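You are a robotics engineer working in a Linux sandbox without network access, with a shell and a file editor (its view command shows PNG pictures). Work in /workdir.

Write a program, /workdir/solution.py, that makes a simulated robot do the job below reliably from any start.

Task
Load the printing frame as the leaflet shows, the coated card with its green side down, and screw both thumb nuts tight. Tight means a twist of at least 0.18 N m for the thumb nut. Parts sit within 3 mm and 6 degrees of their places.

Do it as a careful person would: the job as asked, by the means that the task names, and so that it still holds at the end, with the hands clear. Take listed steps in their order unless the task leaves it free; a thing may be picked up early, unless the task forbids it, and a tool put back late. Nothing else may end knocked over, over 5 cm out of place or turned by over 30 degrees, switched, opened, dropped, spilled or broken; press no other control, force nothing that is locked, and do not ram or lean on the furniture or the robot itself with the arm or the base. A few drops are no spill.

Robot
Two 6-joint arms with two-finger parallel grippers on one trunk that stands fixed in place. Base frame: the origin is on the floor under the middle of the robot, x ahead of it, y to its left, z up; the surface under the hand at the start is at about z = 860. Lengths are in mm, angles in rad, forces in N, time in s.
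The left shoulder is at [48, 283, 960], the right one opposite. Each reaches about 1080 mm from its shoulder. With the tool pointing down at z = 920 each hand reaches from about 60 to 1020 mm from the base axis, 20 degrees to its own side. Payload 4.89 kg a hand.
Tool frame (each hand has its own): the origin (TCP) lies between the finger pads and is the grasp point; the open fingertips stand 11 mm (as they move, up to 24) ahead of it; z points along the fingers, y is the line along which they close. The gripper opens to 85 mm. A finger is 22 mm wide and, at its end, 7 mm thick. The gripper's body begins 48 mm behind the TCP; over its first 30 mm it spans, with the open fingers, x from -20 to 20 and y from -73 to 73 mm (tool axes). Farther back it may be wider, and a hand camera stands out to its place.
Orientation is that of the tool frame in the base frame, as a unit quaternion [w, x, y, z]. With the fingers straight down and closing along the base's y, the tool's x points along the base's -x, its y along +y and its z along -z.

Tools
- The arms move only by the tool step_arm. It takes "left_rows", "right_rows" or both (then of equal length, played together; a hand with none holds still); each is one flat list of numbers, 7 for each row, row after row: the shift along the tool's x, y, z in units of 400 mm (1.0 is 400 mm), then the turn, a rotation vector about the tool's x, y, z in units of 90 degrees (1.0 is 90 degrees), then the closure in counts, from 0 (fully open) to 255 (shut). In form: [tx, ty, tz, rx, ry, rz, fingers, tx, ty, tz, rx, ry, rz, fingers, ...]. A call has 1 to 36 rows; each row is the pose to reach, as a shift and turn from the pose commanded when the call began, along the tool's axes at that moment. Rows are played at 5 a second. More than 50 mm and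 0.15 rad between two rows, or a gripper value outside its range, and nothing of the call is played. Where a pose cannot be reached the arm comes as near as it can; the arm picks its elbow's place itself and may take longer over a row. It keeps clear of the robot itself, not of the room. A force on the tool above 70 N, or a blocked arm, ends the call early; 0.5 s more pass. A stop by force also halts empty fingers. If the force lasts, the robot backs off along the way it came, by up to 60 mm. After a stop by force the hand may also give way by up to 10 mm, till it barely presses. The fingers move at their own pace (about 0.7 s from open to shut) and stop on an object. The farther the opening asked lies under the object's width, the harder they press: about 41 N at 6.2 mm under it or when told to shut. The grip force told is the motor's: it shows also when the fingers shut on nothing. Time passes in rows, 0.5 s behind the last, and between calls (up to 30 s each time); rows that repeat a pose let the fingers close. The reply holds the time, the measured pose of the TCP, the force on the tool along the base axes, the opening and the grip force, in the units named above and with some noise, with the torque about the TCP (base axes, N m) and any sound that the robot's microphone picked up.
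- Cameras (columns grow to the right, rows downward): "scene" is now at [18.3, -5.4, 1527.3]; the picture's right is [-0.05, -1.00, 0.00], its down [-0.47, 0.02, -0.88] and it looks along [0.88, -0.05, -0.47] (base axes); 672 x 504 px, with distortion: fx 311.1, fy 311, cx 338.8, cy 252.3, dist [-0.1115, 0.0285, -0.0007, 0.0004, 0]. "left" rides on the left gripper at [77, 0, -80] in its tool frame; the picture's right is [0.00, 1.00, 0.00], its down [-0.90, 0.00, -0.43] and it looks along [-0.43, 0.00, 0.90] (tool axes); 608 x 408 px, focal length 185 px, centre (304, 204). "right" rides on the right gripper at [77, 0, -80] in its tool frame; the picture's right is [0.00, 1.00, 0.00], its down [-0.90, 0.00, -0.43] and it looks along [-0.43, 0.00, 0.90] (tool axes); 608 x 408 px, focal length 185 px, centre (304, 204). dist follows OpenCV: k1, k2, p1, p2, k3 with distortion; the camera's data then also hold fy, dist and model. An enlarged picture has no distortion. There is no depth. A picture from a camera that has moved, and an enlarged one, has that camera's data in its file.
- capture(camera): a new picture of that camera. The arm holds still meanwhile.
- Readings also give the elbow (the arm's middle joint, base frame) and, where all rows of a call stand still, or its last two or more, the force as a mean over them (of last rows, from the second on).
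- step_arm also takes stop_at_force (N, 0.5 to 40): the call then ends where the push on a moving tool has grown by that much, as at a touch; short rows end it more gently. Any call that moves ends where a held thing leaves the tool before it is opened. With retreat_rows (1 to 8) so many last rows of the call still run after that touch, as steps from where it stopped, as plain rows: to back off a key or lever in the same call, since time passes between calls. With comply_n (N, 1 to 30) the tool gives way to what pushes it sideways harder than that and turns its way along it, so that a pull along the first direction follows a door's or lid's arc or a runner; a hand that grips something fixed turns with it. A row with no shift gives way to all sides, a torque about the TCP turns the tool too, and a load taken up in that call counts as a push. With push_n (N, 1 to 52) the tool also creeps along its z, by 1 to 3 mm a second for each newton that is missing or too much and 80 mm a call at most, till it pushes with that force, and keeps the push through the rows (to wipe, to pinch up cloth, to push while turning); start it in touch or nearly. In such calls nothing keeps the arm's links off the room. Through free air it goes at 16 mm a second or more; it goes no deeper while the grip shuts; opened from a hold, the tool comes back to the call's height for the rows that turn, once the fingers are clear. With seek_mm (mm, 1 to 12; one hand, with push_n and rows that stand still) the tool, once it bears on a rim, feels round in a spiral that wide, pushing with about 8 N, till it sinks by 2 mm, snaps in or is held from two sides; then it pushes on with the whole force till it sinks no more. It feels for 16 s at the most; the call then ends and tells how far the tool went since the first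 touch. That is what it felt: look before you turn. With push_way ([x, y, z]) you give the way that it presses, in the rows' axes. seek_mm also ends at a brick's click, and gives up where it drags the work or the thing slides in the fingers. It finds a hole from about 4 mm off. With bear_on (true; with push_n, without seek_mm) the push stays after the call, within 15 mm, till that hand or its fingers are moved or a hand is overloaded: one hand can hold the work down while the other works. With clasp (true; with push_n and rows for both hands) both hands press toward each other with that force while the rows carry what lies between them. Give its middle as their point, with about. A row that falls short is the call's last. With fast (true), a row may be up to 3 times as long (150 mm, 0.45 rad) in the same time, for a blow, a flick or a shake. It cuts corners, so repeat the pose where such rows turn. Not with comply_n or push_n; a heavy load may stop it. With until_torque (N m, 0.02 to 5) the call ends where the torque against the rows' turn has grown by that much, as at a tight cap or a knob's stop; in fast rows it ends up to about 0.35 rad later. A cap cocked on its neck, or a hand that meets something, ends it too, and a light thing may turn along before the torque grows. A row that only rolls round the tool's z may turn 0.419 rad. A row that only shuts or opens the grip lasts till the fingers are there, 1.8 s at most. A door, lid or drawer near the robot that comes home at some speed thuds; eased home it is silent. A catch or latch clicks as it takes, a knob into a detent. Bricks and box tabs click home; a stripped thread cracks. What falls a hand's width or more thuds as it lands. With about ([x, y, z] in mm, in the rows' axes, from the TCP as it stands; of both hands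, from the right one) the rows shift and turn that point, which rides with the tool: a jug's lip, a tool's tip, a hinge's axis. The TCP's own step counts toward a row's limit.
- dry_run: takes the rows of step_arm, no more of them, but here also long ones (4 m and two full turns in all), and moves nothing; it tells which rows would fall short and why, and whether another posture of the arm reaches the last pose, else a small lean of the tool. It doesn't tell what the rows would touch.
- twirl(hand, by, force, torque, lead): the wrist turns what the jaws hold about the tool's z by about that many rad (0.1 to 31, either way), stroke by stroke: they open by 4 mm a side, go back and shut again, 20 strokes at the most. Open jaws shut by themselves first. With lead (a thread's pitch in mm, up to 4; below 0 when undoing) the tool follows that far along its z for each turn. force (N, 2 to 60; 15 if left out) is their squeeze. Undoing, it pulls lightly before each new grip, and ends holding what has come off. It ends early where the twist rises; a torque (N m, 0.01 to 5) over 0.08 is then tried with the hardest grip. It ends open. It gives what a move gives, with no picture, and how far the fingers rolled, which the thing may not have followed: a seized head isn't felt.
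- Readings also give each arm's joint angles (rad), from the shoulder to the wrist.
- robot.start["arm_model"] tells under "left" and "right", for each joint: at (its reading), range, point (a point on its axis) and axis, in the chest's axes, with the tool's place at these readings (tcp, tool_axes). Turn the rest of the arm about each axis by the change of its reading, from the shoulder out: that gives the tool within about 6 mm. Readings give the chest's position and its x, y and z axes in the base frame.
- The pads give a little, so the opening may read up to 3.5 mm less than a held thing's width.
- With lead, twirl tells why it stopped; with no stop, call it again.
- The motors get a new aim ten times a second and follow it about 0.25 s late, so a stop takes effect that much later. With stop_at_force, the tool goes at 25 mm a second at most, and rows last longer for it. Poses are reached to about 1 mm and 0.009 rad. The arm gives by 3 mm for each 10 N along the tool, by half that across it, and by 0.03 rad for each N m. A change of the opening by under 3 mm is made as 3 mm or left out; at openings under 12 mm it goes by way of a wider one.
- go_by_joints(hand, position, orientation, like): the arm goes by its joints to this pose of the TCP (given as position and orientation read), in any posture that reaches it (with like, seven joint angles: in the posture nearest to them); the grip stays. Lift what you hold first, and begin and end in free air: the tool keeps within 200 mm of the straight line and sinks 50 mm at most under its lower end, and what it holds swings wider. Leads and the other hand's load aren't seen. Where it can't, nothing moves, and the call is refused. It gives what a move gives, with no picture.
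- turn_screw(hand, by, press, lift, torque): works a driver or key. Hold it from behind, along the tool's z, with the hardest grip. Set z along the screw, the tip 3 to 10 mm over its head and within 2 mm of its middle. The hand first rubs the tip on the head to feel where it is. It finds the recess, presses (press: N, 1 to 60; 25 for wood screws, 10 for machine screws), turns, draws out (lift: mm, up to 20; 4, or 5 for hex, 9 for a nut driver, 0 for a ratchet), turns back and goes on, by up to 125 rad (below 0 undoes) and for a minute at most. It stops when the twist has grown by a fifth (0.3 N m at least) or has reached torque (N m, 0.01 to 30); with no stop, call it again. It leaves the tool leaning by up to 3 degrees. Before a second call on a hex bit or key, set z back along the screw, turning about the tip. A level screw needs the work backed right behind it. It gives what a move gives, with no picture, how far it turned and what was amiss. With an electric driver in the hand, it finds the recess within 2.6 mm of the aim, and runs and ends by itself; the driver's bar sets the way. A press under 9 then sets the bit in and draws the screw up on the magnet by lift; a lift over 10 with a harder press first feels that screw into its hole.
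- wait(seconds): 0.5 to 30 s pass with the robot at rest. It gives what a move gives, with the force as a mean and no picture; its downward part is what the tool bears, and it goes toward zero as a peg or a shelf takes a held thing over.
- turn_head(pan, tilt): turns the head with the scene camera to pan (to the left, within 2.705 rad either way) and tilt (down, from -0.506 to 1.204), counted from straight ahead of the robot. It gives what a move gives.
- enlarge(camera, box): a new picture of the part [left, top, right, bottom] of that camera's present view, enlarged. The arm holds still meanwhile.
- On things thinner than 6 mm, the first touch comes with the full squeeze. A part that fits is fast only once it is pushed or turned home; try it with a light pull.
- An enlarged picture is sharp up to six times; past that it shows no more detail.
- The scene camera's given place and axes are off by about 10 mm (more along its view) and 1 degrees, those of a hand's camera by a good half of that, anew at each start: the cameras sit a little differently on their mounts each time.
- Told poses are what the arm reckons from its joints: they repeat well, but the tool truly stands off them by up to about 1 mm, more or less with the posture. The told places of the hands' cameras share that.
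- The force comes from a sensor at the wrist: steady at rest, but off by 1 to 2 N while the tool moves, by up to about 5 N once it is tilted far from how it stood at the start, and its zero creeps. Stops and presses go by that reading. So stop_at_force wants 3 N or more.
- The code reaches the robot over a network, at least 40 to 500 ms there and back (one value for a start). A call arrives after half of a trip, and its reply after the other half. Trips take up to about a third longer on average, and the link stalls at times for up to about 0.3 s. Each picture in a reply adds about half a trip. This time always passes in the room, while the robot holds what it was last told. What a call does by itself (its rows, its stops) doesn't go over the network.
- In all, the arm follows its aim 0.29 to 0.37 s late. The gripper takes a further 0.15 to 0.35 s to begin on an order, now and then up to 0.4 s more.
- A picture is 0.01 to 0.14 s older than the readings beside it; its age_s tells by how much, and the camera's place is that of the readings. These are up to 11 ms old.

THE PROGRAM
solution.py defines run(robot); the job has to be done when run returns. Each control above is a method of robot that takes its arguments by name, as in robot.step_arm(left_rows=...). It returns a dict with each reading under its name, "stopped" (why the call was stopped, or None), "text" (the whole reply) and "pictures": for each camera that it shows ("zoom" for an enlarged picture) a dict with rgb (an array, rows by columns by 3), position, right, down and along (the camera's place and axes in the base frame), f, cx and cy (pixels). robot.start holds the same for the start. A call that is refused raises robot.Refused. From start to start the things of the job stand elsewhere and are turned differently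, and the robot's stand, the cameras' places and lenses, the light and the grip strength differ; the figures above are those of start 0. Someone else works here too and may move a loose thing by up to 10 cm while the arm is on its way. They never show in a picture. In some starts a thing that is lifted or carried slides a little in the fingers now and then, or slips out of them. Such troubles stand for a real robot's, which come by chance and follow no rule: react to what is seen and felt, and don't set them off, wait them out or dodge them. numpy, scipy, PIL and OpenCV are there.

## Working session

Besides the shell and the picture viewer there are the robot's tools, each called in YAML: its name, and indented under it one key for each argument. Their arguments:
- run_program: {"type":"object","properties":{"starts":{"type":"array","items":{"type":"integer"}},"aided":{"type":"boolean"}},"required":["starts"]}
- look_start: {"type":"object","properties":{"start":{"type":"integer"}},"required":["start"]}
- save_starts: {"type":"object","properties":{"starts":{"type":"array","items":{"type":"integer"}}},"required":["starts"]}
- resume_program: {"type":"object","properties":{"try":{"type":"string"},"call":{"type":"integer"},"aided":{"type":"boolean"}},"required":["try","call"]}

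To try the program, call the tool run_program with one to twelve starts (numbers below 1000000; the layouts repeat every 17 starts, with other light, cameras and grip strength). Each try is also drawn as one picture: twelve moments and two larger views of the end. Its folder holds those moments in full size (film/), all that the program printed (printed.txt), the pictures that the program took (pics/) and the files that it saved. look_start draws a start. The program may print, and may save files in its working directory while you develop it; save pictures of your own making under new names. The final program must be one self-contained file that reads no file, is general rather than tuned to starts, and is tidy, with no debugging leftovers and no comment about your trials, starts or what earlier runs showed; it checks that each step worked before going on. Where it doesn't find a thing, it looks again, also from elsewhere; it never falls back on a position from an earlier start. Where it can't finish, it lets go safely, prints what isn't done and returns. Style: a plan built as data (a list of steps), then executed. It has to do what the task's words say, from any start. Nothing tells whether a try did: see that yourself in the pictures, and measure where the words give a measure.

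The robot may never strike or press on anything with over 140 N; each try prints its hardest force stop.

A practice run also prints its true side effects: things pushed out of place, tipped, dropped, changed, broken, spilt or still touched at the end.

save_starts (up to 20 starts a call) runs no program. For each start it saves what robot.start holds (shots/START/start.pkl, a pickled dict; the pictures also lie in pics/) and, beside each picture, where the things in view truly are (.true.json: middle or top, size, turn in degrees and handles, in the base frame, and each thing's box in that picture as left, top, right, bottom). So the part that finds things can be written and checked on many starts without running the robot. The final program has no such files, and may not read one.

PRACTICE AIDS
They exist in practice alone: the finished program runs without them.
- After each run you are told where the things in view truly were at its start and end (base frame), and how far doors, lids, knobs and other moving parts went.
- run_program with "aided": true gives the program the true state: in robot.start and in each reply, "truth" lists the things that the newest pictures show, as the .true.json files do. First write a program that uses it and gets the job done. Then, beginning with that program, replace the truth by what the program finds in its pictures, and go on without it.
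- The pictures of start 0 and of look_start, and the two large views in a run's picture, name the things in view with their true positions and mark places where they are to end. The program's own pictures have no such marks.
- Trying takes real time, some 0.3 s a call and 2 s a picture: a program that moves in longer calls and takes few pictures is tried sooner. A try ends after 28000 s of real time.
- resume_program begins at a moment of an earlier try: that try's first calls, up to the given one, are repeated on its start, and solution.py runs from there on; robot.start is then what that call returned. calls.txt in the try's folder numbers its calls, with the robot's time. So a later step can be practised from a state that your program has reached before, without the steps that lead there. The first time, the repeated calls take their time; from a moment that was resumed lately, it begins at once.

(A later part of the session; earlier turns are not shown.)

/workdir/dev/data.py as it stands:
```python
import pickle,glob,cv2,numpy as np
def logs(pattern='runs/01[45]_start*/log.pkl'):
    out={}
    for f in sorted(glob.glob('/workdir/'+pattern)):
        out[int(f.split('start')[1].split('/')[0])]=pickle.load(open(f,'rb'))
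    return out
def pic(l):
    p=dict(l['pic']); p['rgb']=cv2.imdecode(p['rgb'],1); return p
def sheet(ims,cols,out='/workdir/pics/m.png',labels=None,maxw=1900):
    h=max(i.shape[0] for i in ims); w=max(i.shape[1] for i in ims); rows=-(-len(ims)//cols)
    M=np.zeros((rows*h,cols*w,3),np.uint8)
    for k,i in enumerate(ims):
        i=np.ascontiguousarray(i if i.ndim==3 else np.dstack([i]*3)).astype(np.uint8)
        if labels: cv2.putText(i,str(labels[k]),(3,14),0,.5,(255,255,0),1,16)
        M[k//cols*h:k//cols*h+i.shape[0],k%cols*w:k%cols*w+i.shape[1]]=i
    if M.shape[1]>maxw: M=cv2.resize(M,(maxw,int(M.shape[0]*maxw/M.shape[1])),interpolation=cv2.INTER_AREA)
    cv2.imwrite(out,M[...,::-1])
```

```bash
cd /workdir/dev; sed -n 290,540p p6_job.py; cat debug.py; cat x_mix.py
```

```text
    def pick_up(self, part, hand, grip):
        self.use(hand).travel(hand.within_reach(shift(z=45) @ part.pose @ grip.tool), opening=FULL_OPENING)
        if self.bench.is_near_frame(part.pose):
            self.check_frame(hand)
        before = part.pose
        self.measure(hand, part, part.pose, 8, WEAK_PROOF)
        if gap(before, part.pose)[0] > 1.5 or gap(before, part.pose)[1] > 3:
            _, grip = self.bench.best_grip(part, [hand])
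            hand.travel(hand.within_reach(shift(z=45) @ part.pose @ grip.tool))
        closing = (part.pose @ grip.tool)[:3, 1]
        try:
            hand.grasp(part, grip, unit(closing[2] * closing - Z))
        except Trouble:
            self.bench.misses.append(part.pose @ grip.tool)
            raise
        return hand

    def check_hold(self, hand):
        """Measure how the part sits in the fingers; where the picture does not tell, the last measure stands."""
        part = hand.load
        if not hand.holds(part.size[0]):
            raise Trouble(f"the {part.name} has left the fingers")
        for reach, proof in ((8, PROOF), (25, PROOF), (8, WEAK_PROOF)):
            try:
                self.measure(hand, part, hand.tool @ hand.hold, reach, proof)
                hand.hold = inverse(hand.tool) @ part.pose
                return
            except Trouble as trouble:
                print(f"Looking again: {trouble}.")

    def goal_for(self, hand, aim=None):
        """Where the part in the hand is to go; an earlier aim is kept while it can be."""
        part, bench = hand.load, self.bench
        kept = [goal for goal in bench.seats(part) + bench.rests(part) if aim and max(gap(goal.pose, aim.pose)) < 7]
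        for goals in chain([kept], bench.choices(part)):
            _, goal = bench.best_goal(hand, part, inverse(hand.hold), goals, bench.obstacles(part), LEAST_MARGIN)
            if goal:
                return goal
        raise Trouble(f"there is no place for the {part.name}")

    def hand_over(self, giver, goal):
        """Hold the card upright and let the other hand take it from its other face."""
        part, taker = giver.load, self.hands[1]
        giver.travel(goal.pose @ inverse(giver.hold))
        part.pose = giver.tool @ giver.hold
        _, grip = self.bench.best_grip(part, [taker], lambda tool: tool[:3, 2] @ part.pose[:3, 2] < 0
                                       and tool[2, 3] < part.pose[2, 3] + 16)
        taker.travel(part.pose @ shift(z=55) @ grip.tool, opening=FULL_OPENING)
        self.hands.reverse()
        self.measure(taker, part, part.pose, 12, WEAK_PROOF)
        taker.grasp(part, grip, -part.pose[:3, 2])
        giver.release(-giver.tool[:3, 2])
        return self.use(taker)

    def deliver(self, hand):
        """Bring the part in the hand to its seat, or as far toward it as this grip allows."""
        goal, close = self.goal_for(hand), False
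        for _ in range(8):
            if goal.kind == "other hand":
                hand = self.hand_over(hand, goal)
                goal, close = self.goal_for(hand), False
                continue
            above = shift(z=goal.entry + 7) @ goal.pose @ inverse(hand.hold)
            if close:
                hand.go(above, step=15)
            else:
                hand.travel(hand.raised(shift(z=3) @ above))
            self.check_hold(hand)
            if goal.kind == "seat":
                self.check_frame(hand)
            aim, goal = goal, self.goal_for(hand, goal)
            was_close, close = close, max(gap(aim.pose, goal.pose)) < 7
            if was_close and close:
                return self.lower(hand, goal)
        raise Trouble(f"the {hand.load.name} does not stay put in the fingers")

    def lower(self, hand, goal):
        """Feel the part down and let it go.

        A stop on the rim of its place may be a mere graze; if it stops there again, try a little to each side.
        """
        part, target = hand.load, goal.pose @ inverse(hand.hold)
        low_enough = min(goal.drop + 1, goal.entry - 0.7) if goal.kind == "seat" else goal.drop
        for aside in [(0, 0), *circle(0.9, count=6), *circle(1.7, count=6), (0, 0)]:
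            hand.go(shift(*aside, goal.entry + 4) @ target, within=0.6)
            for _ in range(4):
                height = hand.tool[2, 3]
                touched = hand.feel(shift(*aside, -1.5) @ target)
                if not hand.holds(part.size[0]):
                    raise Trouble(f"the {part.name} has left the fingers")
                if not touched or hand.tool[2, 3] - target[2, 3] < low_enough:
                    hand.move(shift(z=0.7) @ hand.tool)
                    part.pose = goal.pose
                    return hand.release()
                if height - hand.tool[2, 3] < 0.8:
                    break
            hand.move(shift(z=4) @ hand.tool)
        raise Trouble(f"the {part.name} does not go into its place")

    def let_go(self):
        """Set down whatever is held and draw the hands back."""
        for hand in self.hands:
            if hand.load:
                hand.load.pose = self.bench.settled(hand.load, hand.tool @ hand.hold)
                if hand.holds(hand.load.size[0]):
                    hand.feel(shift(z=BENCH_HEIGHT - hand.tool[2, 3]) @ hand.tool, step=4)
            if hand.tool[2, 3] < TRANSIT_HEIGHT + 30:
                hand.release(Z if hand.tool[2, 2] < -0.6 else -hand.tool[:3, 2])
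            hand.load = None

    def put_in_place(self, name):
        part = self.bench.part(name)
        for _ in range(5):
            self.find(part)
            if self.bench.is_seated(part):
                return
            try:
                hand, grip = self.bench.best_grip(part, self.hands)
            except Trouble:
                self.shove(part)
            else:
                self.deliver(self.pick_up(part, hand, grip))
        raise Trouble(f"the {name} is still not in its place")

    # ------------------------------------------------------------ screwing

    def best_stroke(self, nut):
        """The hand that turns a nut with the least lean, and the poses of its stroke."""
        for lean, hand in product(range(0, 26, 2), self.hands):
            stroke = hand.stroke(self.bench.nearest_stud(nut), lean)
            if hand.reaches(*stroke, spare=8):
                return hand, stroke
        raise Trouble(f"the {nut.name} is out of reach")

    def inspect_nut(self, nut):
        """Make sure that a nut is on its stud and plan its strokes.  Returns the gap under its hub."""
        bench, (hand, stroke) = self.bench, self.best_stroke(nut)
        self.use(hand).travel(hand.within_reach(shift(z=30) @ stroke[0]), opening=FULL_OPENING)
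        try:
            self.check_frame(hand)
            stud = bench.nearest_stud(nut)
            self.measure_nut(hand, nut, stud @ shift(z=nut.pose[2, 3] - stud[2, 3]), (0.1, 0.1, 5, 0.01, 0.01))
        except Trouble as trouble:
            print(f"Looking again: {trouble}.")
            self.strokes.pop(nut, None)
            self.put_in_place(nut.name)
        self.strokes.setdefault(nut, self.best_stroke(nut))
        return nut.pose[2, 3] - bench.frame.pose[2, 3] - nut.seat + FREE_THREAD

    def twist(self, nut, torque, opening, fast=False):
        """Make one stroke on a nut.  Returns how far it turned before it resisted with that torque.

        The next stroke is shifted the way that the nut pulled the hand, so that the board is not dragged.
        """
        (hand, stroke), width = self.strokes.pop(nut), nut.size[0]
        if gap(hand.tool, stroke[0])[0] < 20:
            hand.go(stroke[0], step_angle=20, fast=True, within=1.0)
        else:
            self.use(hand).travel(shift(z=22) @ stroke[0], opening=width + GRIP_ROOM, within=1.0)
            if hand.feel(stroke[0], force=5, step=4):
                raise Trouble(f"the fingers met something at the {nut.name}")
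        unloaded = hand.force
        hand.fingers(opening)
        if not hand.holds(width):
            raise Trouble(f"the fingers missed the {nut.name}")
        first_force = hand.force
        rows = [(tool, opening) for tool in (stroke[4::5] if fast else stroke[1:])]
        stopped = hand.play(rows, until_torque=torque, fast=fast)
        pull, turned = (first_force + hand.force) / 2 - unloaded, gap(stroke[0], hand.tool)[1]
        hand.fingers(width + GRIP_ROOM)
        if stopped and "torque" not in stopped:
            raise Trouble(f"the stroke on the {nut.name} was {stopped}")
        self.strokes[nut] = hand, [shift(*np.clip(ARM_GIVE * pull[:2], -1, 1)) @ tool for tool in stroke]
        return turned if stopped else np.inf

    def run_down(self, name):
        """Turn a nut down until it is just clear of the bar."""
        nut = self.bench.part(name)
        for _ in range(5):
            clear = min(self.inspect_nut(nut), FREE_THREAD)
            if clear < 2.5:
                return
            for _ in range(int((clear - 1) / PITCH * 360 / SWEEP)):
                if self.twist(nut, 0.15, nut.size[0] - SQUEEZE, fast=True) < np.inf:
                    break
        raise Trouble(f"the {nut.name} does not go down its stud")

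    def tighten(self):
        """Tighten the nuts by turns, so that the bar stays level, until neither gives any more."""
        nuts = self.bench.nuts
        for nut in nuts:
            if nut not in self.strokes:
                self.inspect_nut(nut)
        firm = {}
        for torque, nut in zip(TORQUES, cycle(nuts)):
            firm[nut] = self.twist(nut, torque, 0) < 40
            if sum(firm.values()) == len(nuts):
                break
        else:
            raise Trouble("the nuts do not get tight")
        if sum(map(self.inspect_nut, nuts)) > 4:
            raise Trouble("a nut is stuck before it bears on the bar")

    def clear_away(self):
        for hand in self.hands:
            hand.park()


PLAN = [
    ("find the frame and the parts", Job.survey),
    ("lay in the glass pane", Job.put_in_place, "glass pane"),
    ("lay in the negative", Job.put_in_place, "negative"),
    ("lay in the coated card, green side down", Job.put_in_place, "coated card"),
    ("lay in the felt pad", Job.put_in_place, "felt pad"),
    ("lay in the pressure back", Job.put_in_place, "pressure back"),
    ("put the pressure bar over the studs", Job.put_in_place, "pressure bar"),
    ("set the first nut on a stud", Job.put_in_place, "first nut"),
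    ("run the first nut down", Job.run_down, "first nut"),
    ("set the second nut on a stud", Job.put_in_place, "second nut"),
    ("run the second nut down", Job.run_down, "second nut"),
    ("tighten both nuts", Job.tighten),
    ("take the hands clear", Job.clear_away),
]


def run(robot):
    job = Job(robot)

    def succeeds(action, *arguments):
        try:
            action(job, *arguments)
            return True
        except (Trouble, robot.Refused, ValueError) as trouble:
            print(f"Setback: {trouble}.")
            return False

    for index, (description, *step) in enumerate(PLAN):
        for _ in range(ATTEMPTS):
            if succeeds(*step):
                print(f"Done: {description}.")
                break
            succeeds(Job.let_go)
        else:
            succeeds(Job.clear_away)
            print(f"Not done: {'; '.join(entry[0] for entry in PLAN[index:])}.")
            return


# ================= DEV ONLY =================
import pickle, time, traceback
np.set_printoptions(precision=1, suppress=True, linewidth=200)
DEV = dict(truth=[], log=open('log.pkl', 'wb'), job=None, n=0, out=open('dev.txt', 'w'))
NAMES = {'negative': 'fern negative', 'first nut': 'thumb nut', 'second nut': 'thumb nut', 'frame': 'printing frame'}
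def note(*a):
    j = DEV['job']
    print(f"{j.hands[0].readings['time']:6.1f} #{DEV['n']}", *a, file=DEV['out'], flush=True)
_print = print
def print(*a, **k):
    if 'file' in k: return _print(*a, **k)
    note('>>', *a)
    if not str(a[0]).startswith(('Done', 'Looking')): _print(f"{DEV['job'].hands[0].readings['time']:.0f}s", str(a[0])[:110])
def true_of(part, at):
    ts = [t for t in DEV['truth'] if t['name'] == NAMES.get(part.name, part.name)]
    return min(ts, key=lambda t: np.linalg.norm(t['centre'] - at[:3, 3])) if ts else None
def told(part):
    at = part.pose
    s = f"{at[:3, 3]} yaw {yaw_of(at):.1f} tilt {angle(at[:3, 2], Z):.1f}"
    t = true_of(part, at)
    if t:
        c = apply(at, [0, 0, -2.75]) if isinstance(part, Nut) else at[:3, 3]
        s += f" | err {c - t['centre']} yaw {(t['yaw'] + 180) % 180 - 90:.0f} tilt {t['tilt']}"
    return s
import os
START = int(os.getcwd().split('start')[-1]) if 'start' in os.getcwd() else 0
RNG = np.random.default_rng(START)
DROPS = {}
def inject(k):
    h = [h for h in DEV['job'].hands if h.name + '_rows' in k][0]
    if not DEV.pop('fresh', False) or not h.load or DROPS.get(h.load.name, 0) <= 0: return None
    DROPS[h.load.name] -= 1
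    rows = np.reshape(k[h.name + '_rows'], (-1, 7)); at = int(RNG.integers(1, min(10, len(rows) - 1)))
    rows = rows[:at + 3].copy(); rows[at:, 6] = 255 * (1 - (h.load.size[0] + 9) / FULL_OPENING)
    k[h.name + '_rows'] = [float(x) for x in rows.ravel()]
    note('== INJECTED DROP', h.load.name, 'row', at)
    return 'the held thing left the tool (injected)'
class Spy:
    def __init__(s, robot): s._r = robot; s.start = robot.start; s.Refused = robot.Refused
    def __getattr__(s, name):
        def call(**k):
            DEV['n'] += 1
            if DEV['job'].hands[0].readings['time'] > LIMIT: raise TimeUp()
            dropped = name == 'step_arm' and inject(k)
            r = getattr(s._r, name)(**k)
            if dropped: r['stopped'] = dropped
            if r.get('truth') and name != 'step_arm': DEV['truth'] = r['truth']
            if name == 'enlarge':
                h = [h for h in DEV['job'].hands if h.name == k['camera']][0]
                p = dict(r['pictures']['zoom']); p['rgb'] = cv2.imencode('.png', p['rgb'])[1]
                pickle.dump(dict(n=DEV['n'], cam=h.name, pic=p, truth=r.get('truth'), tool=h.tool, width=h.width, corr=h.correction, tone=h.bench_tone, ctx=DEV.get('ctx'),
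                                       poses={q.name: q.pose for q in DEV['job'].bench.parts + [DEV['job'].bench.frame]}, other=[(o.tool, o.width) for o in DEV['job'].hands if o is not h][0]), DEV['log']); DEV['log'].flush()
            if name == 'step_arm':
                h = [h for h in DEV['job'].hands if h.name + '_rows' in k][0]; row = np.array(k[h.name + '_rows'][-7:]); before = h.tool
                h.readings.update(r); c = DEV.get('cmd' + h.name, before) @ pose(row[:3] * 400) @ spin(row[3:6] * np.pi / 2)
                if r['stopped']: c = h.tool
                DEV['cmd' + h.name] = c; DEV.setdefault('errs', []).append((h.name, bool(r['stopped']), (h.tool - before)[:3, 3], (h.tool - c)[:3, 3], rotation_vector(h.tool @ inverse(c))))
            if name == 'step_arm' and 'tw' in DEV: DEV['tw'].append(f"{h.force[:2]}{h.readings[h.name + '_moment'][2] * 100:.0f}")
            if r.get('stopped') and 'stop_at_force' not in k and 'torque' not in r['stopped']: note('   stopped:', r['stopped'][:90])
            for l in r['text'].split('\n'):
                if l.startswith(('sound', 'hear')): note('   ', l[:120])
            return r
        return call
def wrap(cls, name, after=None, before=None):
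    f = getattr(cls, name)
    def g(*a, **k):
        if before: before(*a, **k)
        t0 = time.process_time()
        try: r = f(*a, **k)
        except Trouble as e:
            note(f'  {name} FAILED', e); raise
        DEV['dt'] = time.process_time() - t0
        if after: after(r, *a, **k)
        return r
    setattr(cls, name, g)
_fe = fit_edges
def fit_edges(*a, **k):
    r = _fe(*a, **k); DEV.setdefault('sup', []).append(round(float(r[1]), 2)); return r
_fn = fit_nut
def fit_nut(*a, **k):
    r = _fn(*a, **k); DEV.setdefault('sup', []).append(round(float(r[1]), 2)); return r
def _ctx(j, hand, part, guess, reach=8.0, proof=0): DEV['ctx'] = (part.name, guess, reach); DEV['sup'] = []
wrap(Job, 'measure', lambda r, j, hand, part, *a: note(f'  {hand.name[0]} sees {part.name}', told(part), DEV['sup']), _ctx)
wrap(Job, 'study_nut', lambda r, j, hand, nut, *a: note(f'  {hand.name[0]} studied {nut.name}', told(nut), sorted(DEV['sup'][-14:])), lambda j, hand, nut, *a: _ctx(j, hand, nut, nut.pose))
wrap(Job, 'calibrate', lambda r, j, hand, part, at: note('calibrated', hand.name, part.name, hand.correction[:3, 3], np.degrees(rotation_vector(hand.correction))))
def _g(part, grip):
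    t = part.pose @ grip.tool; return f"off {apply(grip.tool, [0, 0, fingertip_lead(part.size[0])])} toolz {t[:3, 2] * 10} cam {t[:3, 0] * 10}"
wrap(Bench, 'best_grip', lambda r, b, part, *a: note('grip', r[0].name, _g(part, r[1]), f"({DEV['dt']:.1f}s)"))
wrap(Job, 'goal_for', lambda r, j, hand, *a: note('  goal', r.kind, r.pose[:3, 3], f"{yaw_of(r.pose):.0f} hold", hand.hold[:3, 3]))
wrap(Hand, 'grasp', lambda r, h, part, grip, way: note('  grasped', h.width, h.readings[h.name + '_grasp_force'], 'short by', (h.tool - part.pose @ grip.tool)[:3, 3]))
wrap(Arm, 'feel', lambda r, h, target, **k: note('  feel', r, 'left', (h.tool - target)[:3, 3], 'F', h.force))
wrap(Job, 'inspect_nut', lambda r, j, nut: note('  inspect', j.hands[0].name, nut.name, f'lean {angle(j.strokes[nut][1][0][:3, 2], -Z):.0f} clear {r:.2f}', told(nut), DEV['sup'][-1]))
wrap(Job, 'twist', lambda r, j, nut, torque, *a, **k: note('  twist', j.hands[0].name[0], nut.name, torque, f'{r:.0f}', *DEV.pop('tw')[-4:]), lambda *a, **k: DEV.update(tw=[]))
wrap(Job, 'sight_nut', None, lambda j, hand, nut, guess, b: DEV.update(ctx=(nut.name, guess, b)))
wrap(Job, 'recognise', lambda r, j, hand, view, part, *a: isinstance(part, Nut) and note('  recognise', part.name, r and told(part), min(DEV['sup'][-15:] or [9])))
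wrap(Job, 'search', None, lambda j, part, **k: note('search', part.name))
wrap(Bench, 'best_shove', lambda r, b, part: note('shove', part.name, r[0].name, (r[2] - r[1])[:3, 3], 'pressing' * r[3], r[1][:3, 3], f"({DEV['dt']:.1f}s)"))
wrap(Job, 'pick_up', lambda *a: DEV.update(fresh=True))
class TimeUp(BaseException): pass
LIMIT = 1900
_init = Job.__init__
def _i(s, robot): DEV['job'] = s; _init(s, robot)
Job.__init__ = _i
def save_state(tag):
    j = DEV['job']
    DEV.setdefault('states', []).append(dict(n=DEV['n'], tag=tag, parts={p.name: (p.pose, p.home) for p in j.bench.parts + [j.bench.frame]}, hands=[(h.name, h.correction, h.bench_tone) for h in j.hands]))
def _step(f, tag):
    def g(*a):
        note('==', tag); save_state(tag); f(*a)
    return g
PLAN = [(d, _step(f, d), *a) for d, f, *a in PLAN]
_run = run
def run(robot):
    global PLAN
    if 'RESUME' in globals():
        st = pickle.loads(RESUME[0])
        def restore(j):
            for p in j.bench.parts + [j.bench.frame]: p.pose, p.home = st['parts'][p.name]
            j.hands.sort(key=lambda h: h.name != st['hands'][0][0])
            for h, (_, c, t) in zip(j.hands, st['hands']): h.correction, h.bench_tone, h.opening = c, t, h.width
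        PLAN = [('restore', restore)] + PLAN[[s[0].startswith(RESUME[-1]) for s in PLAN].index(True):]
        if 'pictures' not in robot.start or 'left' not in robot.start['pictures'] or 'right' not in robot.start['pictures']:
            robot.start['pictures'] = {n: robot.capture(camera=n)['pictures'][n] for n in ('left', 'right')}
    try: _run(Spy(robot))
    except TimeUp: _print('DEV TIME LIMIT')
    except Exception: _print(traceback.format_exc()[-1500:]); note(traceback.format_exc())
    finally:
        pickle.dump(DEV.get('states'), open('states.pkl', 'wb')); pickle.dump(DEV.get('errs'), open('errs.pkl', 'wb'))
        _print('end', DEV['job'].hands[0].readings['time'], 'calls', DEV['n'], 'cpu', round(time.process_time()))

LIMIT = 1500
if 1000 <= START < 2000:
    DROPS.update({p.name: 1 for p in kit()})
    PLAN = [s for s in PLAN if not s[0].startswith(('run the', 'tighten', 'set the'))]
    LIMIT = 1200
elif START >= 2000:
    def flip(j, name):
        b = j.bench; nut = b.part(name); seats, seated = Bench.seats, Bench.is_seated
        j.find(nut)
        while True:
            at = b.frame.pose @ shift(*RNG.uniform((-140, -250), (-70, 60)), -FRAME_HEIGHT)
            if height_under(at[:3, 3], b.obstacles(nut), 40)[0] < at[2, 3] + 1: break
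        Bench.seats = lambda s, p: [Goal(0, 'rest', at @ shift(z=4.75) @ OVER @ turn(Z, y), 4.5, 0) for y in range(0, 360, 15)]
        Bench.is_seated = lambda s, p: p.pose[2, 2] < -0.9
        try: j.put_in_place(name)
        finally: Bench.seats, Bench.is_seated = seats, seated
    def drops(j): DROPS.update({'second nut': 4})
    PLAN = [PLAN[0], ('flip first', _step(flip, 'flip first'), 'first nut'), PLAN[7], ('drops', drops), PLAN[9], PLAN[-1]]
    LIMIT = 1000
```

```bash
cd /workdir; ls runs | tail -15; grep -n "#44[5-9]\|#45[0-9]\|#46[0-5]" runs/029_start28/dev.txt | cut -c1-220; echo; grep -n "FAILED\|>> Setback" runs/029_start25/dev.txt | cut -c1-200
```

```text
027_start16
027_start32
028_start16
029_start1004
029_start1005
029_start1016
029_start18
029_start19
029_start2006
029_start2009
029_start2014
029_start25
029_start27
029_start28
029_start30
251: 965.0 #445   feel False left [-0.7 -0.1 -0.6] F [ 0.9 -0.1 -1.5]
252: 968.9 #447   grasped 25.2 30.4 short by [-0.8  0.  -0. ]
253: 968.9 #447   goal seat [873.3  39.2 908.2] 30 hold [ 4.7  0.  18.2]
254: 973.6 #449   r sees second nut [873.5  38.4 936.4] yaw 29.7 tilt 0.3 | err [-0.5  0.4 -2.4] yaw -77 tilt 0 [0.11]
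255: 973.6 #450   r sees frame [871.  -18.7 885.2] yaw -0.1 tilt 0.0 | err [-2.   0.3 -1.8] yaw -1 tilt 0 [0.83]
256: 973.6 #450   goal seat [871.1  37.3 908.5] 30 hold [ 4.2 -0.  18.1]
257: 976.4 #452   r sees second nut [871.6  37.6 924. ] yaw 29.8 tilt 0.4 | err [ 0.6  0.6 -1.8] yaw -77 tilt 0 [0.14]
258: 976.4 #453   r sees frame [871.3 -18.4 885.3] yaw -0.2 tilt 0.0 | err [-1.7  0.6 -1.7] yaw -1 tilt 0 [0.95]
259: 976.4 #453   goal seat [871.5  37.6 908.6] 30 hold [ 4.2 -0.4 18.1]
260: 981.4 #455   feel True left [ 0.1 -0.1  8.4] F [-2.2  4.5  2.5]
261: 983.6 #456   feel False left [ 0.2  0.4 10.4] F [-2.4  4.1  1.1]
262:1000.3 #463   r sees frame [871.5 -18.7 884.7] yaw -0.4 tilt 0.0 | err [-1.5  0.3 -2.3] yaw -1 tilt 0 [0.84]
263:1002.8 #465   sight_nut FAILED a nut is not where it was
264:1002.8 #465   study_nut FAILED a nut is not where it was
265:1002.8 #465 >> Looking again: a nut is not where it was.
266:1002.8 #465 search second nut

124: 360.4 #190   measure FAILED the outline of the pressure bar does not fit
156: 448.7 #253   sight_nut FAILED a nut is too much hidden
157: 448.7 #253   study_nut FAILED a nut is too much hidden
193: 619.6 #345   sight_nut FAILED a nut is not where it was
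194: 619.6 #345   measure FAILED a nut is not where it was
196: 619.6 #346   measure FAILED the second nut does not lie as it did
198: 619.6 #347   sight_nut FAILED a nut is not where it was
199: 619.6 #347   measure FAILED a nut is not where it was
201: 619.6 #348   measure FAILED the outline of the frame does not fit
202: 619.6 #348 >> Setback: the outline of the frame does not fit.
```

```bash
cd /workdir; n=$(grep -n "does not go into" runs/029_start1005/dev.txt | head -1 | cut -d: -f1); sed -n "$((n-62)),$((n+32))p" runs/029_start1005/dev.txt | cut -c1-200
```

```text
 689.3 #300 grip left off [ 0.   0.  -1.5] toolz [  0.   0. -10.] cam [ 0. 10.  0.] (0.1s)
 696.9 #303   l sees pressure back [778.9 -64.6 879.5] yaw -0.1 tilt 0.4 | err [-1.1  0.4 -1.5] yaw 0 tilt 0 [1.0, 1.0]
 702.1 #306   feel False left [-0.1 -0.1  0.1] F [-0.7  0.5  0.5]
 704.3 #308   grasped 56.0 17.3 short by [-0.2  0.1 -0.4]
 704.3 #308   goal seat [873.4  80.6 884.4] 0 hold [-0.3  0.  18.1]
 704.3 #309 == INJECTED DROP pressure back row 5
 706.7 #309    stopped: the held thing left the tool (injected)
 706.7 #309 >> Setback: the left hand did not arrive: the held thing left the tool (injected).
 709.6 #311 == lay in the pressure back
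 716.9 #314   l sees frame [873.6  80.3 884.5] yaw 0.5 tilt 0.0 | err [-1.4  0.3 -2.5] yaw 0 tilt 0 [0.75]
 716.9 #315   measure FAILED the pressure back is not where it was
 716.9 #315 >> Looking again: the pressure back is not where it was.
 716.9 #315 search pressure back
 719.4 #318   l sees pressure back [816.7  19.9 882.3] yaw 0.4 tilt 26.7 | err [-1.3 -0.1 -0.7] yaw 0 tilt 27 [0.46, 0.77, 0.77, 0.75, 0.75, 1.0]
 725.8 #320   l sees frame [874.4  80.9 883.3] yaw 0.1 tilt 0.0 | err [-0.6  0.9 -3.7] yaw 0 tilt 0 [0.84]
 725.8 #321   l sees pressure back [816.8  20.1 881.9] yaw 0.4 tilt 26.0 | err [-1.2  0.1 -1.1] yaw 0 tilt 27 [0.39, 0.99]
 725.8 #321   best_grip FAILED there is no room to grip the pressure back
 725.8 #321 shove pressure back left [-50.   -0.3   0. ]  [858.7  12.3 915.2] (2.2s)
 764.9 #323   feel False left [ 0.5  0.  -0.4] F [-0.6  0.   1.1]
 768.4 #324   feel False left [-0.5 -0.2  0.7] F [-0.3 -0.1  0.5]
 777.2 #328   l sees pressure back [798.6  20.1 872.9] yaw 0.4 tilt 6.4 | err [-1.4  0.1 -1.1] yaw 0 tilt 7 [0.9]
 777.2 #328 grip left off [  0.  -30.   -1.5] toolz [ 1.1 -0.  -9.9] cam [-0.1 10.  -0. ] (29.6s)
 814.2 #331   l sees frame [874.9  80.3 883.2] yaw 0.2 tilt 0.0 | err [-0.1  0.3 -3.8] yaw 0 tilt 0 [0.88]
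 814.2 #332   l sees pressure back [798.9  20.1 873. ] yaw 0.3 tilt 6.2 | err [-1.1  0.1 -1. ] yaw 0 tilt 7 [1.0, 1.0]
 818.6 #334   feel False left [0.1 0.2 0.3] F [-0.4  0.1  0.2]
 821.1 #336   grasped 56.0 17.0 short by [ 0.3  0.1 -0. ]
 821.1 #336   goal seat [874.9  80.3 883.2] 0 hold [29.8  0.  18.5]
 823.5 #338   l sees pressure back [870.   83.  922.5] yaw -0.1 tilt 0.1 | err [ 0.   0.  -1.5] yaw 0 tilt 1 [1.0, 1.0]
 823.5 #339   l sees frame [875.6  80.5 879.8] yaw 0.2 tilt 0.0 | err [ 0.6  0.5 -7.2] yaw 0 tilt 0 [0.82]
 823.5 #339   goal seat [875.6  80.5 879.8] 0 hold [29.8 -0.1 18.2]
 826.0 #341   l sees pressure back [875.5  80.5 890.2] yaw 0.5 tilt 0.1 | err [-0.5  0.5 -0.8] yaw 1 tilt 1 [1.0, 1.0]
 826.0 #342   l sees frame [874.1  80.5 884. ] yaw 0.6 tilt 0.0 | err [-0.9  0.5 -3. ] yaw 0 tilt 0 [0.82]
 826.0 #342   goal seat [874.1  80.5 884. ] 1 hold [29.7 -0.2 17.9]
 833.0 #347   feel True left [0.2 0.4 4.1] F [-0.2 -0.8  1. ]
 834.4 #348   feel True left [0.  0.4 4.1] F [-0.2 -0.4  1. ]
 838.4 #351   feel True left [-0.7  0.   4.3] F [-0.8  0.   0.6]
 839.7 #352   feel True left [-0.8  0.3  4.2] F [-0.3  0.2  1.1]
 847.1 #358   feel True left [-0.9  0.2  3.9] F [ 0.  -0.2  1. ]
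 848.5 #359   feel True left [-0.8  0.2  3.9] F [-0.2 -0.2  1.3]
 855.9 #365   feel True left [-0.3  0.3  4.1] F [ 0.3 -0.4  1.5]
 857.3 #366   feel True left [-0.3  0.2  4.1] F [ 0.4 -0.1  1.1]
 863.5 #371   feel True left [0.4 0.2 4.1] F [ 0.6 -0.3  0.9]
 864.9 #372   feel True left [0.4 0.2 4.1] F [ 0.6 -0.2  0.7]
 871.1 #377   feel True left [ 0.2 -0.2  4.1] F [-1.3  0.3  0.3]
 872.5 #378   feel True left [ 0.  -0.2  4.1] F [-1.   0.3  0.3]
 877.6 #382   feel True left [-0.5  0.3  4. ] F [-0.5  0.2  0.4]
 879.0 #383   feel True left [-0.7  0.4  4. ] F [-0.3  0.3  0.5]
 886.3 #389   feel True left [0.2 0.5 5.2] F [-0.4  0.  -0.1]
 887.6 #390   feel True left [0.3 0.5 5.2] F [-0.8  0.   1. ]
 891.6 #393   feel True left [-0.2 -0.1  4.1] F [-0.7  0.2 -0.3]
 893.0 #394   feel True left [-0.3  0.   3.9] F [-0.2  0.4  0.3]
 897.0 #397   feel True left [ 0.8 -0.2  3.9] F [-0.9  0.   0.7]
 898.3 #398   feel True left [ 0.8 -0.2  3.9] F [-0.9  0.3  0.9]
 905.5 #404   feel True left [0.4 0.6 5.1] F [-0.4  0.5 -0.1]
 906.9 #405   feel True left [0.4 0.3 4. ] F [0.  0.  0.2]
 908.2 #406   feel True left [0.4 0.3 4. ] F [ 0.  -0.5  0.3]
 912.2 #409   feel True left [-0.3  0.7  4.3] F [-1.1  0.2  0. ]
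 913.6 #410   feel True left [-0.2  0.   3.9] F [-0.4  0.3  0.5]
 920.9 #416   feel True left [-0.5  0.4  4.4] F [-1.1 -0.1  0.1]
 922.3 #417   feel True left [-0.6  0.2  4. ] F [-1.4 -0.7  1. ]
 929.6 #423   feel True left [-0.1  0.4  3.9] F [-0.7  0.   0.1]
 930.9 #424   feel True left [-0.2  0.4  3.9] F [-0.7  0.1  0.4]
 932.0 #425 >> Setback: the pressure back does not go into its place.
 933.4 #426   feel True left [-0.2 -0.1 44.5] F [-1.1  0.1  0.1]
 936.2 #428 == lay in the pressure back
 943.5 #431   l sees frame [873.1  80.2 883.1] yaw 0.2 tilt 0.0 | err [-1.9  1.2 -3.9] yaw 0 tilt 0 [0.69]
 943.5 #432   l sees pressure back [873.2  81.3 886.3] yaw 1.0 tilt 1.7 | err [-1.8  0.3 -0.7] yaw 1 tilt 2 [1.0, 1.0]
 943.5 #432 grip left off [ 0.   0.  -1.5] toolz [  0.    0.3 -10. ] cam [-0.2 10.   0.3] (0.1s)
 951.4 #435   l sees frame [874.1  78.9 883.5] yaw 0.4 tilt 0.0 | err [-0.9 -0.1 -3.5] yaw 0 tilt 0 [0.87]
 951.4 #436   l sees pressure back [873.5  81.3 886.4] yaw 1.0 tilt 2.4 | err [-1.5  0.3 -0.6] yaw 1 tilt 2 [1.0, 1.0]
 955.8 #438   feel False left [0.1 0.7 0.6] F [-0.8  0.1 -0.1]
 958.2 #440   grasped 56.0 17.7 short by [0.1 0.6 0.3]
 958.2 #440   goal seat [874.1  78.9 883.5] 0 hold [-0.6  0.  18.7]
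 960.0 #442   l sees pressure back [873.9  78.8 923.3] yaw 0.5 tilt 0.3 | err [-1.1 -0.2 -0.7] yaw 1 tilt 0 [0.99, 0.99]
 960.0 #443   l sees frame [873.9  79.3 883.7] yaw 0.1 tilt 0.0 | err [-1.1  0.3 -3.3] yaw 0 tilt 0 [0.95]
 960.0 #443   goal seat [873.9  79.3 883.7] 0 hold [-0.6 -0.4 18.9]
 962.3 #445   l sees pressure back [873.8  78.6 893.4] yaw 0.0 tilt 0.3 | err [-1.2 -0.4 -1.6] yaw 0 tilt 0 [1.0, 1.0]
 962.3 #446   l sees frame [873.7  78.8 883.8] yaw 0.2 tilt 0.0 | err [-1.3 -0.2 -3.2] yaw 0 tilt 0 [0.86]
 962.3 #446   goal seat [873.7  78.8 883.8] 0 hold [-1.1 -0.5 18.8]
 966.3 #448   feel False left [ 0.3 -0.1  1.9] F [-0.8 -0.1  3.2]
 977.3 #454   l sees frame [873.1  80.3 883.3] yaw 0.1 tilt 0.0 | err [-1.9  1.3 -3.7] yaw 0 tilt 0 [0.73]
 977.3 #455   l sees pressure back [873.6  79.1 884.6] yaw 0.5 tilt 0.5 | err [-1.4  0.1 -1.4] yaw 1 tilt 0 [0.87, 0.87]
 977.3 #455 >> Done: lay in the pressure back.
 977.3 #455 == put the pressure bar over the studs
 980.4 #457   l sees pressure bar [888.9 -89.9 878.1] yaw -0.1 tilt 0.1 | err [-1.1  0.1 -1.9] yaw 0 tilt 0 [0.82, 0.79, 0.78, 0.59, 0.8, 0.57, 0.56]
 980.4 #457 grip right off [0. 0. 0.] toolz [ 0.   5.  -8.7] cam [0.  8.7 5. ] (3.0s)
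 994.1 #460   r sees pressure bar [888.5 -88.1 879.3] yaw -0.1 tilt 1.2 | err [-1.5  1.9 -0.7] yaw 0 tilt 0 [0.94, 0.94]
 994.1 #460 grip right off [0. 0. 0.] toolz [ 0.   4.8 -8.8] cam [0.  8.8 4.8] (3.0s)
1003.3 #463   feel False left [-0.1 -0.2  0.1] F [-0.3 -0.1  1.1]
1005.8 #465   grasped 20.0 35.4 short by [0.2 0.3 0.7]
1005.8 #465   goal seat [873.1  80.3 888.3] 0 hold [-0.5  0.  24.8]
1005.8 #466 == INJECTED DROP pressure bar row 3
1007.8 #466    stopped: the held thing left the tool (injected)
1007.8 #466 >> Setback: the right hand did not arrive: the held thing left the tool (injected).
1010.6 #468 == put the pressure bar over the studs
```

```bash
cd /workdir; head -75 runs/029_start18/dev.txt | cut -c1-200; sed -n 186,215p runs/029_start25/dev.txt | cut -c1-200; cat dev/w0.py
```

```text
   0.0 #0 == find the frame and the parts
  29.2 #11 calibrated left coated card [-3.7  1.9 -3.1] [ 0.4 -0.  -0.1]
  32.6 #14   measure FAILED the outline of the frame does not fit
  32.6 #15   l sees glass pane [886.6 273.3 878.9] yaw -0.1 tilt 0.1 | err [ 1.6 -1.7 -0.1] yaw 0 tilt 0 [0.77, 0.83, 0.7, 0.83, 0.83, 0.83]
  32.6 #16   l sees negative [781.1 158.4 878.4] yaw -0.2 tilt 0.4 | err [ 1.1 -1.6 -0.6] yaw 0 tilt 0 [0.84, 0.84, 0.84, 0.84, 0.84, 0.84]
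  32.6 #17   l sees coated card [781.1 273.5 879.2] yaw -0.2 tilt 179.7 | err [ 1.1 -1.5  0.2] yaw 0 tilt 0 [0.8, 0.96]
  32.6 #18   l sees pressure back [ 779.5 -116.   883.1] yaw -0.2 tilt 0.3 | err [-0.5 -1.   2.1] yaw 0 tilt 0 [0.98]
  32.6 #19   l sees pressure bar [ 893.  -146.5  878. ] yaw -0.8 tilt 1.2 | err [ 3.  -6.5 -2. ] yaw 0 tilt 0 [0.77, 0.93]
  32.6 #20 >> Setback: matmul: Input operand 0 does not have enough dimensions (has 0, gufunc core with signature (n?,k),(k,m?)->(n?,m?) requires 1).
  32.6 #20 == find the frame and the parts
  71.8 #30 calibrated left coated card [-4.1  2.8 -3.7] [ 0.7  0.2 -0.1]
  75.1 #33   measure FAILED the outline of the frame does not fit
  75.1 #34   l sees glass pane [885.6 274.2 878.9] yaw 0.1 tilt 0.3 | err [ 0.6 -0.8 -0.1] yaw 0 tilt 0 [0.84, 0.84, 0.76, 0.84, 0.84, 0.84]
  75.1 #35   l sees negative [780.1 158.9 879. ] yaw -0.1 tilt 0.7 | err [ 0.1 -1.1 -0. ] yaw 0 tilt 0 [0.84, 0.84, 0.84, 0.84, 0.84, 0.84]
  75.1 #36   l sees coated card [780.  274.1 879.7] yaw 0.0 tilt 179.6 | err [-0.  -0.9  0.7] yaw 0 tilt 0 [0.81, 0.98]
  75.1 #37 >> Setback: matmul: Input operand 0 does not have enough dimensions (has 0, gufunc core with signature (n?,k),(k,m?)->(n?,m?) requires 1).
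  75.1 #37 == find the frame and the parts
 111.3 #47 calibrated left coated card [-4.5  3.  -1.9] [ 0.8  0.3 -0.2]
 114.5 #50   l sees frame [877.4  28.1 882.5] yaw 0.1 tilt 0.0 | err [ 2.4 -1.9 -5.5] yaw 0 tilt 0 [0.91]
 114.5 #51   l sees glass pane [886.3 274.5 877. ] yaw 0.2 tilt 0.3 | err [ 1.3 -0.5 -2. ] yaw 0 tilt 0 [0.83, 0.84, 0.75, 0.84, 0.84, 0.84]
 114.5 #52   l sees negative [781.1 158.9 877.1] yaw 0.1 tilt 0.8 | err [ 1.1 -1.1 -1.9] yaw 0 tilt 0 [0.85, 0.85, 0.85, 0.85, 0.85, 0.85]
 114.5 #53   l sees coated card [780.6 274.  878.3] yaw 0.1 tilt 179.4 | err [ 0.6 -1.  -0.7] yaw 0 tilt 0 [0.96]
 114.5 #53   recognise first nut False 0.96
 114.5 #53   recognise second nut False 0.96
 153.9 #64 calibrated right pressure back [-2.  -3.5 10.1] [-0.2  0.  -0.6]
 157.0 #67   r sees felt pad [ 781.8 -236.5  879.4] yaw 0.0 tilt 0.3 | err [ 1.8 -1.5  0.4] yaw 0 tilt 0 [1.0]
 157.0 #68   r sees pressure back [ 781.6 -116.1  880.7] yaw 0.1 tilt 0.0 | err [ 1.6 -1.1 -0.3] yaw 0 tilt 0 [0.9]
 157.0 #69   r sees pressure bar [ 891.4 -141.2  880.4] yaw 0.1 tilt 0.1 | err [ 1.4 -1.2  0.4] yaw 0 tilt 0 [0.91]
 157.0 #70   recognise first nut [ 946.6 -154.7  873.9] yaw -0.0 tilt 0.8 | err [ 7.7 -0.7 -3.8] yaw 75 tilt 0 0.14
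 157.0 #71   recognise second nut [ 702.  -229.4  868.5] yaw -0.0 tilt 1.1 | err [ 1.  -2.4 -2.3] yaw -41 tilt 7 0.12
 157.0 #71 >> Done: find the frame and the parts.
 157.0 #71 == lay in the glass pane
 173.5 #75   l sees glass pane [885.6 274.5 877.5] yaw 0.1 tilt 0.1 | err [ 0.6 -0.5 -1.5] yaw 0 tilt 0 [1.0, 1.0]
 173.5 #75 grip left off [ 0.  -1.  -1.9] toolz [-0.  -2.1 -9.8] cam [ 0.  -9.8  2.1] (5.1s)
 181.0 #77   l sees glass pane [885.7 274.5 877.3] yaw 0.1 tilt 0.3 | err [ 0.7 -0.5 -1.7] yaw 0 tilt 0 [1.0, 1.0]
 185.6 #79   feel False left [0.3 0.2 0.6] F [-0.3  1.   0.9]
 188.4 #81   grasped 55.9 18.8 short by [ 0.4 -0.3  0.3]
 188.4 #81   goal seat [877.4  28.1 870. ] 0 hold [-1.  0. 18.]
 191.8 #83   l sees glass pane [877.3  28.  923.3] yaw 0.5 tilt 0.1 | err [ 0.3 -1.  -1.7] yaw 0 tilt 0 [0.99, 0.99]
 191.8 #84   l sees frame [875.2  28.9 885.1] yaw 0.2 tilt 0.0 | err [ 0.2 -1.1 -2.9] yaw 0 tilt 0 [0.75]
 191.8 #84   goal seat [875.2  28.9 872.6] 0 hold [-0.7 -0.2 17.2]
 194.4 #86   l sees glass pane [875.5  29.1 893.9] yaw -0.1 tilt 0.3 | err [ 0.5 -0.9 -1.1] yaw 0 tilt 0 [1.0, 1.0]
 194.4 #87   l sees frame [875.5  29.7 884.7] yaw -0.3 tilt 0.0 | err [ 0.5 -0.3 -3.3] yaw 0 tilt 0 [0.75]
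 194.4 #87   goal seat [875.5  29.7 872.2] -0 hold [-0.8 -0.3 17. ]
 201.5 #91   feel True left [-0.4 -0.1  9.2] F [0.2 0.9 0.8]
 207.6 #96   l sees frame [875.3  29.7 883.8] yaw -0.1 tilt 0.0 | err [ 0.3 -0.3 -3.2] yaw 0 tilt 0 [0.78]
 207.6 #97   l sees glass pane [875.3  29.1 872.7] yaw -0.7 tilt 0.4 | err [ 0.3 -0.9 -0.3] yaw -1 tilt 0 [1.0, 1.0]
 207.6 #97 >> Done: lay in the glass pane.
 207.6 #97 == lay in the negative
 211.2 #99   l sees negative [780.3 159.3 876.9] yaw 0.1 tilt 0.3 | err [ 0.3 -0.7 -2.1] yaw 0 tilt 0 [1.0, 0.83]
 211.2 #99 grip left off [ 0.  0. -3.] toolz [ 0.  -1.1 -9.9] cam [ 0.  -9.9  1.1] (6.5s)
 220.3 #101   l sees negative [780.7 159.8 876.8] yaw 0.0 tilt 0.3 | err [ 0.7 -0.2 -2.2] yaw 0 tilt 0 [1.0, 1.0]
 224.4 #103   feel False left [-0.  -0.1 -0.1] F [0.1 0.3 0.2]
 227.0 #105   grasped 55.9 18.9 short by [ 0.1 -0.7 -0.2]
 227.0 #105   goal seat [875.3  29.7 873.8] -0 hold [-0.3  0.  16.7]
 229.8 #107   l sees negative [871.7  32.6 924.6] yaw 0.1 tilt 0.4 | err [ 0.7 -0.4 -2.4] yaw 0 tilt 0 [0.93, 0.92]
 229.8 #108   l sees frame [875.8  29.8 885.2] yaw -0.4 tilt 0.0 | err [ 0.8 -0.2 -1.8] yaw 0 tilt 0 [0.76]
 229.8 #108   goal seat [875.8  29.8 875.2] -0 hold [-0.7 -0.6 16.3]
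 232.5 #110   l sees negative [875.6  29.8 892.6] yaw -0.4 tilt 0.3 | err [ 0.6 -0.2 -2.4] yaw 0 tilt 0 [0.88, 0.96]
 232.5 #111   l sees frame [875.2  29.5 884.6] yaw -0.1 tilt 0.0 | err [ 0.2 -0.5 -2.4] yaw 0 tilt 0 [0.81]
 232.5 #111   goal seat [875.2  29.5 874.6] -0 hold [-0.4 -0.2 16.6]
 237.3 #113   feel True left [0.2 0.2 6.4] F [-0.4  0.8  1.1]
 243.6 #118   l sees frame [875.4  29.6 883.5] yaw 0.1 tilt 0.0 | err [ 0.4 -0.4 -3.5] yaw 0 tilt 0 [0.76]
 243.6 #119   l sees negative [875.3  28.8 875.5] yaw -0.2 tilt 2.2 | err [ 0.3 -1.2 -0.5] yaw 0 tilt 0 [0.8, 0.99]
 243.6 #119 >> Done: lay in the negative.
 243.6 #119 == lay in the coated card, green side down
 248.2 #121   l sees coated card [780.7 274.  878.1] yaw 0.1 tilt 179.7 | err [ 0.7 -1.  -0.9] yaw 0 tilt 0 [1.0, 1.0]
 248.2 #121 grip left off [ -0.  -30.    0.5] toolz [-0.   5.  -8.6] cam [-0.   8.6  5. ] (1.6s)
 257.9 #124   l sees coated card [780.7 274.1 878.1] yaw 0.1 tilt 179.6 | err [ 0.7 -0.9 -0.9] yaw 0 tilt 0 [1.0, 1.0]
 262.1 #126   feel False left [0.2 0.1 0.2] F [-0.3 -1.3  0.6]
 264.8 #128   grasped 55.9 19.0 short by [ 0.3  0.3 -0.3]
 264.8 #128   goal other hand [625.4   0.  948.5] 117 hold [26.1  0.  34.1]
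 268.8 #129 grip right off [ 0.   2.  -0.5] toolz [-0.   8.7 -5. ] cam [-0.1 -5.  -8.7] (0.7s)
 274.5 #131   r sees coated card [626.5   1.4 948.5] yaw 45.1 tilt 90.6 | err [ 1.5 -0.6  0.5] yaw -79 tilt 90 [0.95, 0.95]
 279.2 #133   feel False left [ 0.   0.1 -0.5] F [-0.7 -0.5  1.1]
 589.5 #331 == set the second nut on a stud
 604.2 #337   r studied second nut [ 693.3 -142.8  872.1] yaw 4.6 tilt 87.0 | err [-1.  -1.6 -1.1] yaw 6 tilt 90 [0.25, 0.25, 0.25, 0.25, 0.25, 0.46, 0.46, 0.46, 0.46, 0.52, 0.54, 0.54, 0.56, 0.56]
 604.2 #337 grip right off [-4.2  0.  -3.5] toolz [ 6.   0.5 -8. ] cam [-8.  -0.6 -6. ] (0.8s)
 607.5 #339   r sees second nut [ 693.2 -143.1  872.1] yaw 4.7 tilt 87.2 | err [-1.1 -1.8 -1.1] yaw 6 tilt 90 [0.33]
 612.1 #341   feel False left [-0.  -0.   0.2] F [-0.6 -0.3  1.2]
 614.3 #343   grasped 25.2 17.9 short by [-0.5 -0.1 -0.3]
 614.3 #343   goal seat [876.9 135.5 907.8] -90 hold [-0.6  0.  18.6]
 619.6 #345   sight_nut FAILED a nut is not where it was
 619.6 #345   measure FAILED a nut is not where it was
 619.6 #345 >> Looking again: a nut is not where it was.
 619.6 #346   measure FAILED the second nut does not lie as it did
 619.6 #346 >> Looking again: the second nut does not lie as it did.
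 619.6 #347   sight_nut FAILED a nut is not where it was
 619.6 #347   measure FAILED a nut is not where it was
 619.6 #347 >> Looking again: a nut is not where it was.
 619.6 #348   measure FAILED the outline of the frame does not fit
 619.6 #348 >> Setback: the outline of the frame does not fit.
 622.2 #349   feel True left [ 0.   0.2 69.3] F [ 0.1 -0.1 -1.5]
 624.8 #351 == set the second nut on a stud
 633.9 #354   l sees frame [875.8  78.8 885.5] yaw -0.4 tilt 0.0 | err [-0.2 -0.2 -1.5] yaw 0 tilt 0 [0.78]
 639.9 #358   l studied second nut [876.  135.2 909.5] yaw -0.2 tilt 2.1 | err [-0.1  0.2  0.7] yaw -15 tilt 0 [0.23, 0.23, 0.23, 0.23, 0.23, 0.23, 0.23, 0.23, 0.42, 0.42, 0.42, 0.42, 0.42, 0.58]
 639.9 #358 >> Done: set the second nut on a stud.
 639.9 #358 == run the second nut down
 643.5 #360   l sees frame [875.6  78.6 885.5] yaw -0.2 tilt 0.0 | err [-0.4 -0.4 -1.5] yaw 0 tilt 0 [0.85]
 643.5 #361   inspect left second nut lean 0 clear 7.22 [875.8 134.6 910. ] yaw -0.2 tilt 0.0 | err [-0.2 -0.4  1.2] yaw -15 tilt 0 0.21
 648.2 #363   feel False left [-0.5  0.  -0.7] F [0.3 0.8 0.3]
 654.5 #366   twist l second nut 0.15 inf [0.3 0.8]2 [0.5 0.8]2 [-0.5  1.1]-1 [0.5 1.3]1
 662.8 #371   twist l second nut 0.15 inf [0.4 0.9]0 [0.1 0.9]0 [0.2 4.6]4 [ 0.5 -0.1]1
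 671.2 #376   twist l second nut 0.15 inf [0.7 0.6]1 [0.6 1.2]-1 [0.  3.5]4 [0.4 1.2]2
 677.9 #380   twist l second nut 0.15 inf [0.1 0.8]2 [0.2 0.7]2 [0.6 3.2]2 [0.8 1.2]2
import pickle,glob,sys,time
from data import pic,sheet
for f in ('p1_base','p2_arm','p3_kit','p4_vision','p5_plan','p6_job'): exec(open(f'/workdir/dev/{f}.py').read())
np.set_printoptions(precision=2,suppress=True,linewidth=200)
NAMES = {'negative': 'fern negative', 'first nut': 'thumb nut', 'second nut': 'thumb nut', 'frame': 'printing frame'}
def load(run):
    f=open(glob.glob(f'/workdir/runs/{run}*/log.pkl')[0],'rb'); ls=[]
    try:
        while True:
            x=pickle.load(f); ls+=x if isinstance(x,list) else [x]
    except (EOFError,pickle.UnpicklingError): return {l['n']:l for l in ls}
def mk(l):
    p=pic(l); return View(p,camera_pose(p)@l['corr'],l['tone'],carried(l['tool'],hand_boxes(l['width'])))
def bench_of(l):
    b=Bench([])
    for p in b.parts+[b.frame]: p.pose=l['poses'][p.name]
    return b
def part_of(b,name): return b.frame if name=='frame' else b.part(name)
def others_of(l,b,p): return b.bodies(p)+carried(l['other'][0],hand_boxes(l['other'][1]))
def true_of(l,name,at):
    ts=[t for t in l['truth'] or [] if t['name']==NAMES.get(name,name)]
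    return min(ts,key=lambda t:np.linalg.norm(t['centre']-at[:3,3])) if ts else None
def draw(v,items,gain=1):
    im=np.clip(v.rgb*gain,0,255).astype(np.uint8).copy()
    for part,at in items:
        if isinstance(part,Nut):
            for r,z in list(part.RINGS[[0,3,4]])+[(3.2,4.75)]:
                c=v.project(apply(at,np.c_[circle(r,count=40),np.full(40,z)])); cv2.polylines(im,[(c*16).round().astype(np.int32)],True,(0,255,255),1,16,4)
        else:
            for u in v.project(apply(at,part.edges[:,0])):
                if np.abs(u).max()<5000: cv2.circle(im,tuple(int(x) for x in (u*16).round()),8,(0,255,255),-1,16,4)
    return im
def show(run,ns,cols=3,overlay=True,**k):
    L=load(run); keys=sorted(L); ims=[]
    for n in ns:
        l=L[n]; b=bench_of(l); items=[]
        if l['ctx'] and overlay:
            name=l['ctx'][0]; nxt=L[keys[min(keys.index(n)+1,len(keys)-1)]]['poses'][name]
            items=[(part_of(b,name),nxt if nxt is not None else l['ctx'][1])]
        ims.append(draw(mk(l),items))
    sheet(ims,cols,labels=ns,**k)
if __name__=='__main__' and sys.argv[0].endswith('w0.py'): show(sys.argv[1],[int(x) for x in sys.argv[2:]])
```

```bash
cd /workdir/dev; python w0.py 029_start18 12 14 33 50 20 && cp ../pics/m.png ../pics/m1.png; python w0.py 029_start25 339 345 346 348
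```

```text
Traceback (most recent call last):
  File "/workdir/dev/w0.py", line 42, in <module>
    if __name__=='__main__' and sys.argv[0].endswith('w0.py'): show(sys.argv[1],[int(x) for x in sys.argv[2:]])
                                                               ~~~~^^^^^^^^^^^^^^^^^^^^^^^^^^^^^^^^^^^^^^^^^^^^
  File "/workdir/dev/w0.py", line 36, in show
    l=L[n]; b=bench_of(l); items=[]
      ~^^^
KeyError: 12
```

View /workdir/pics/m1.png

```text
The path /workdir/pics/m1.png does not exist. Please provide a valid path.
```

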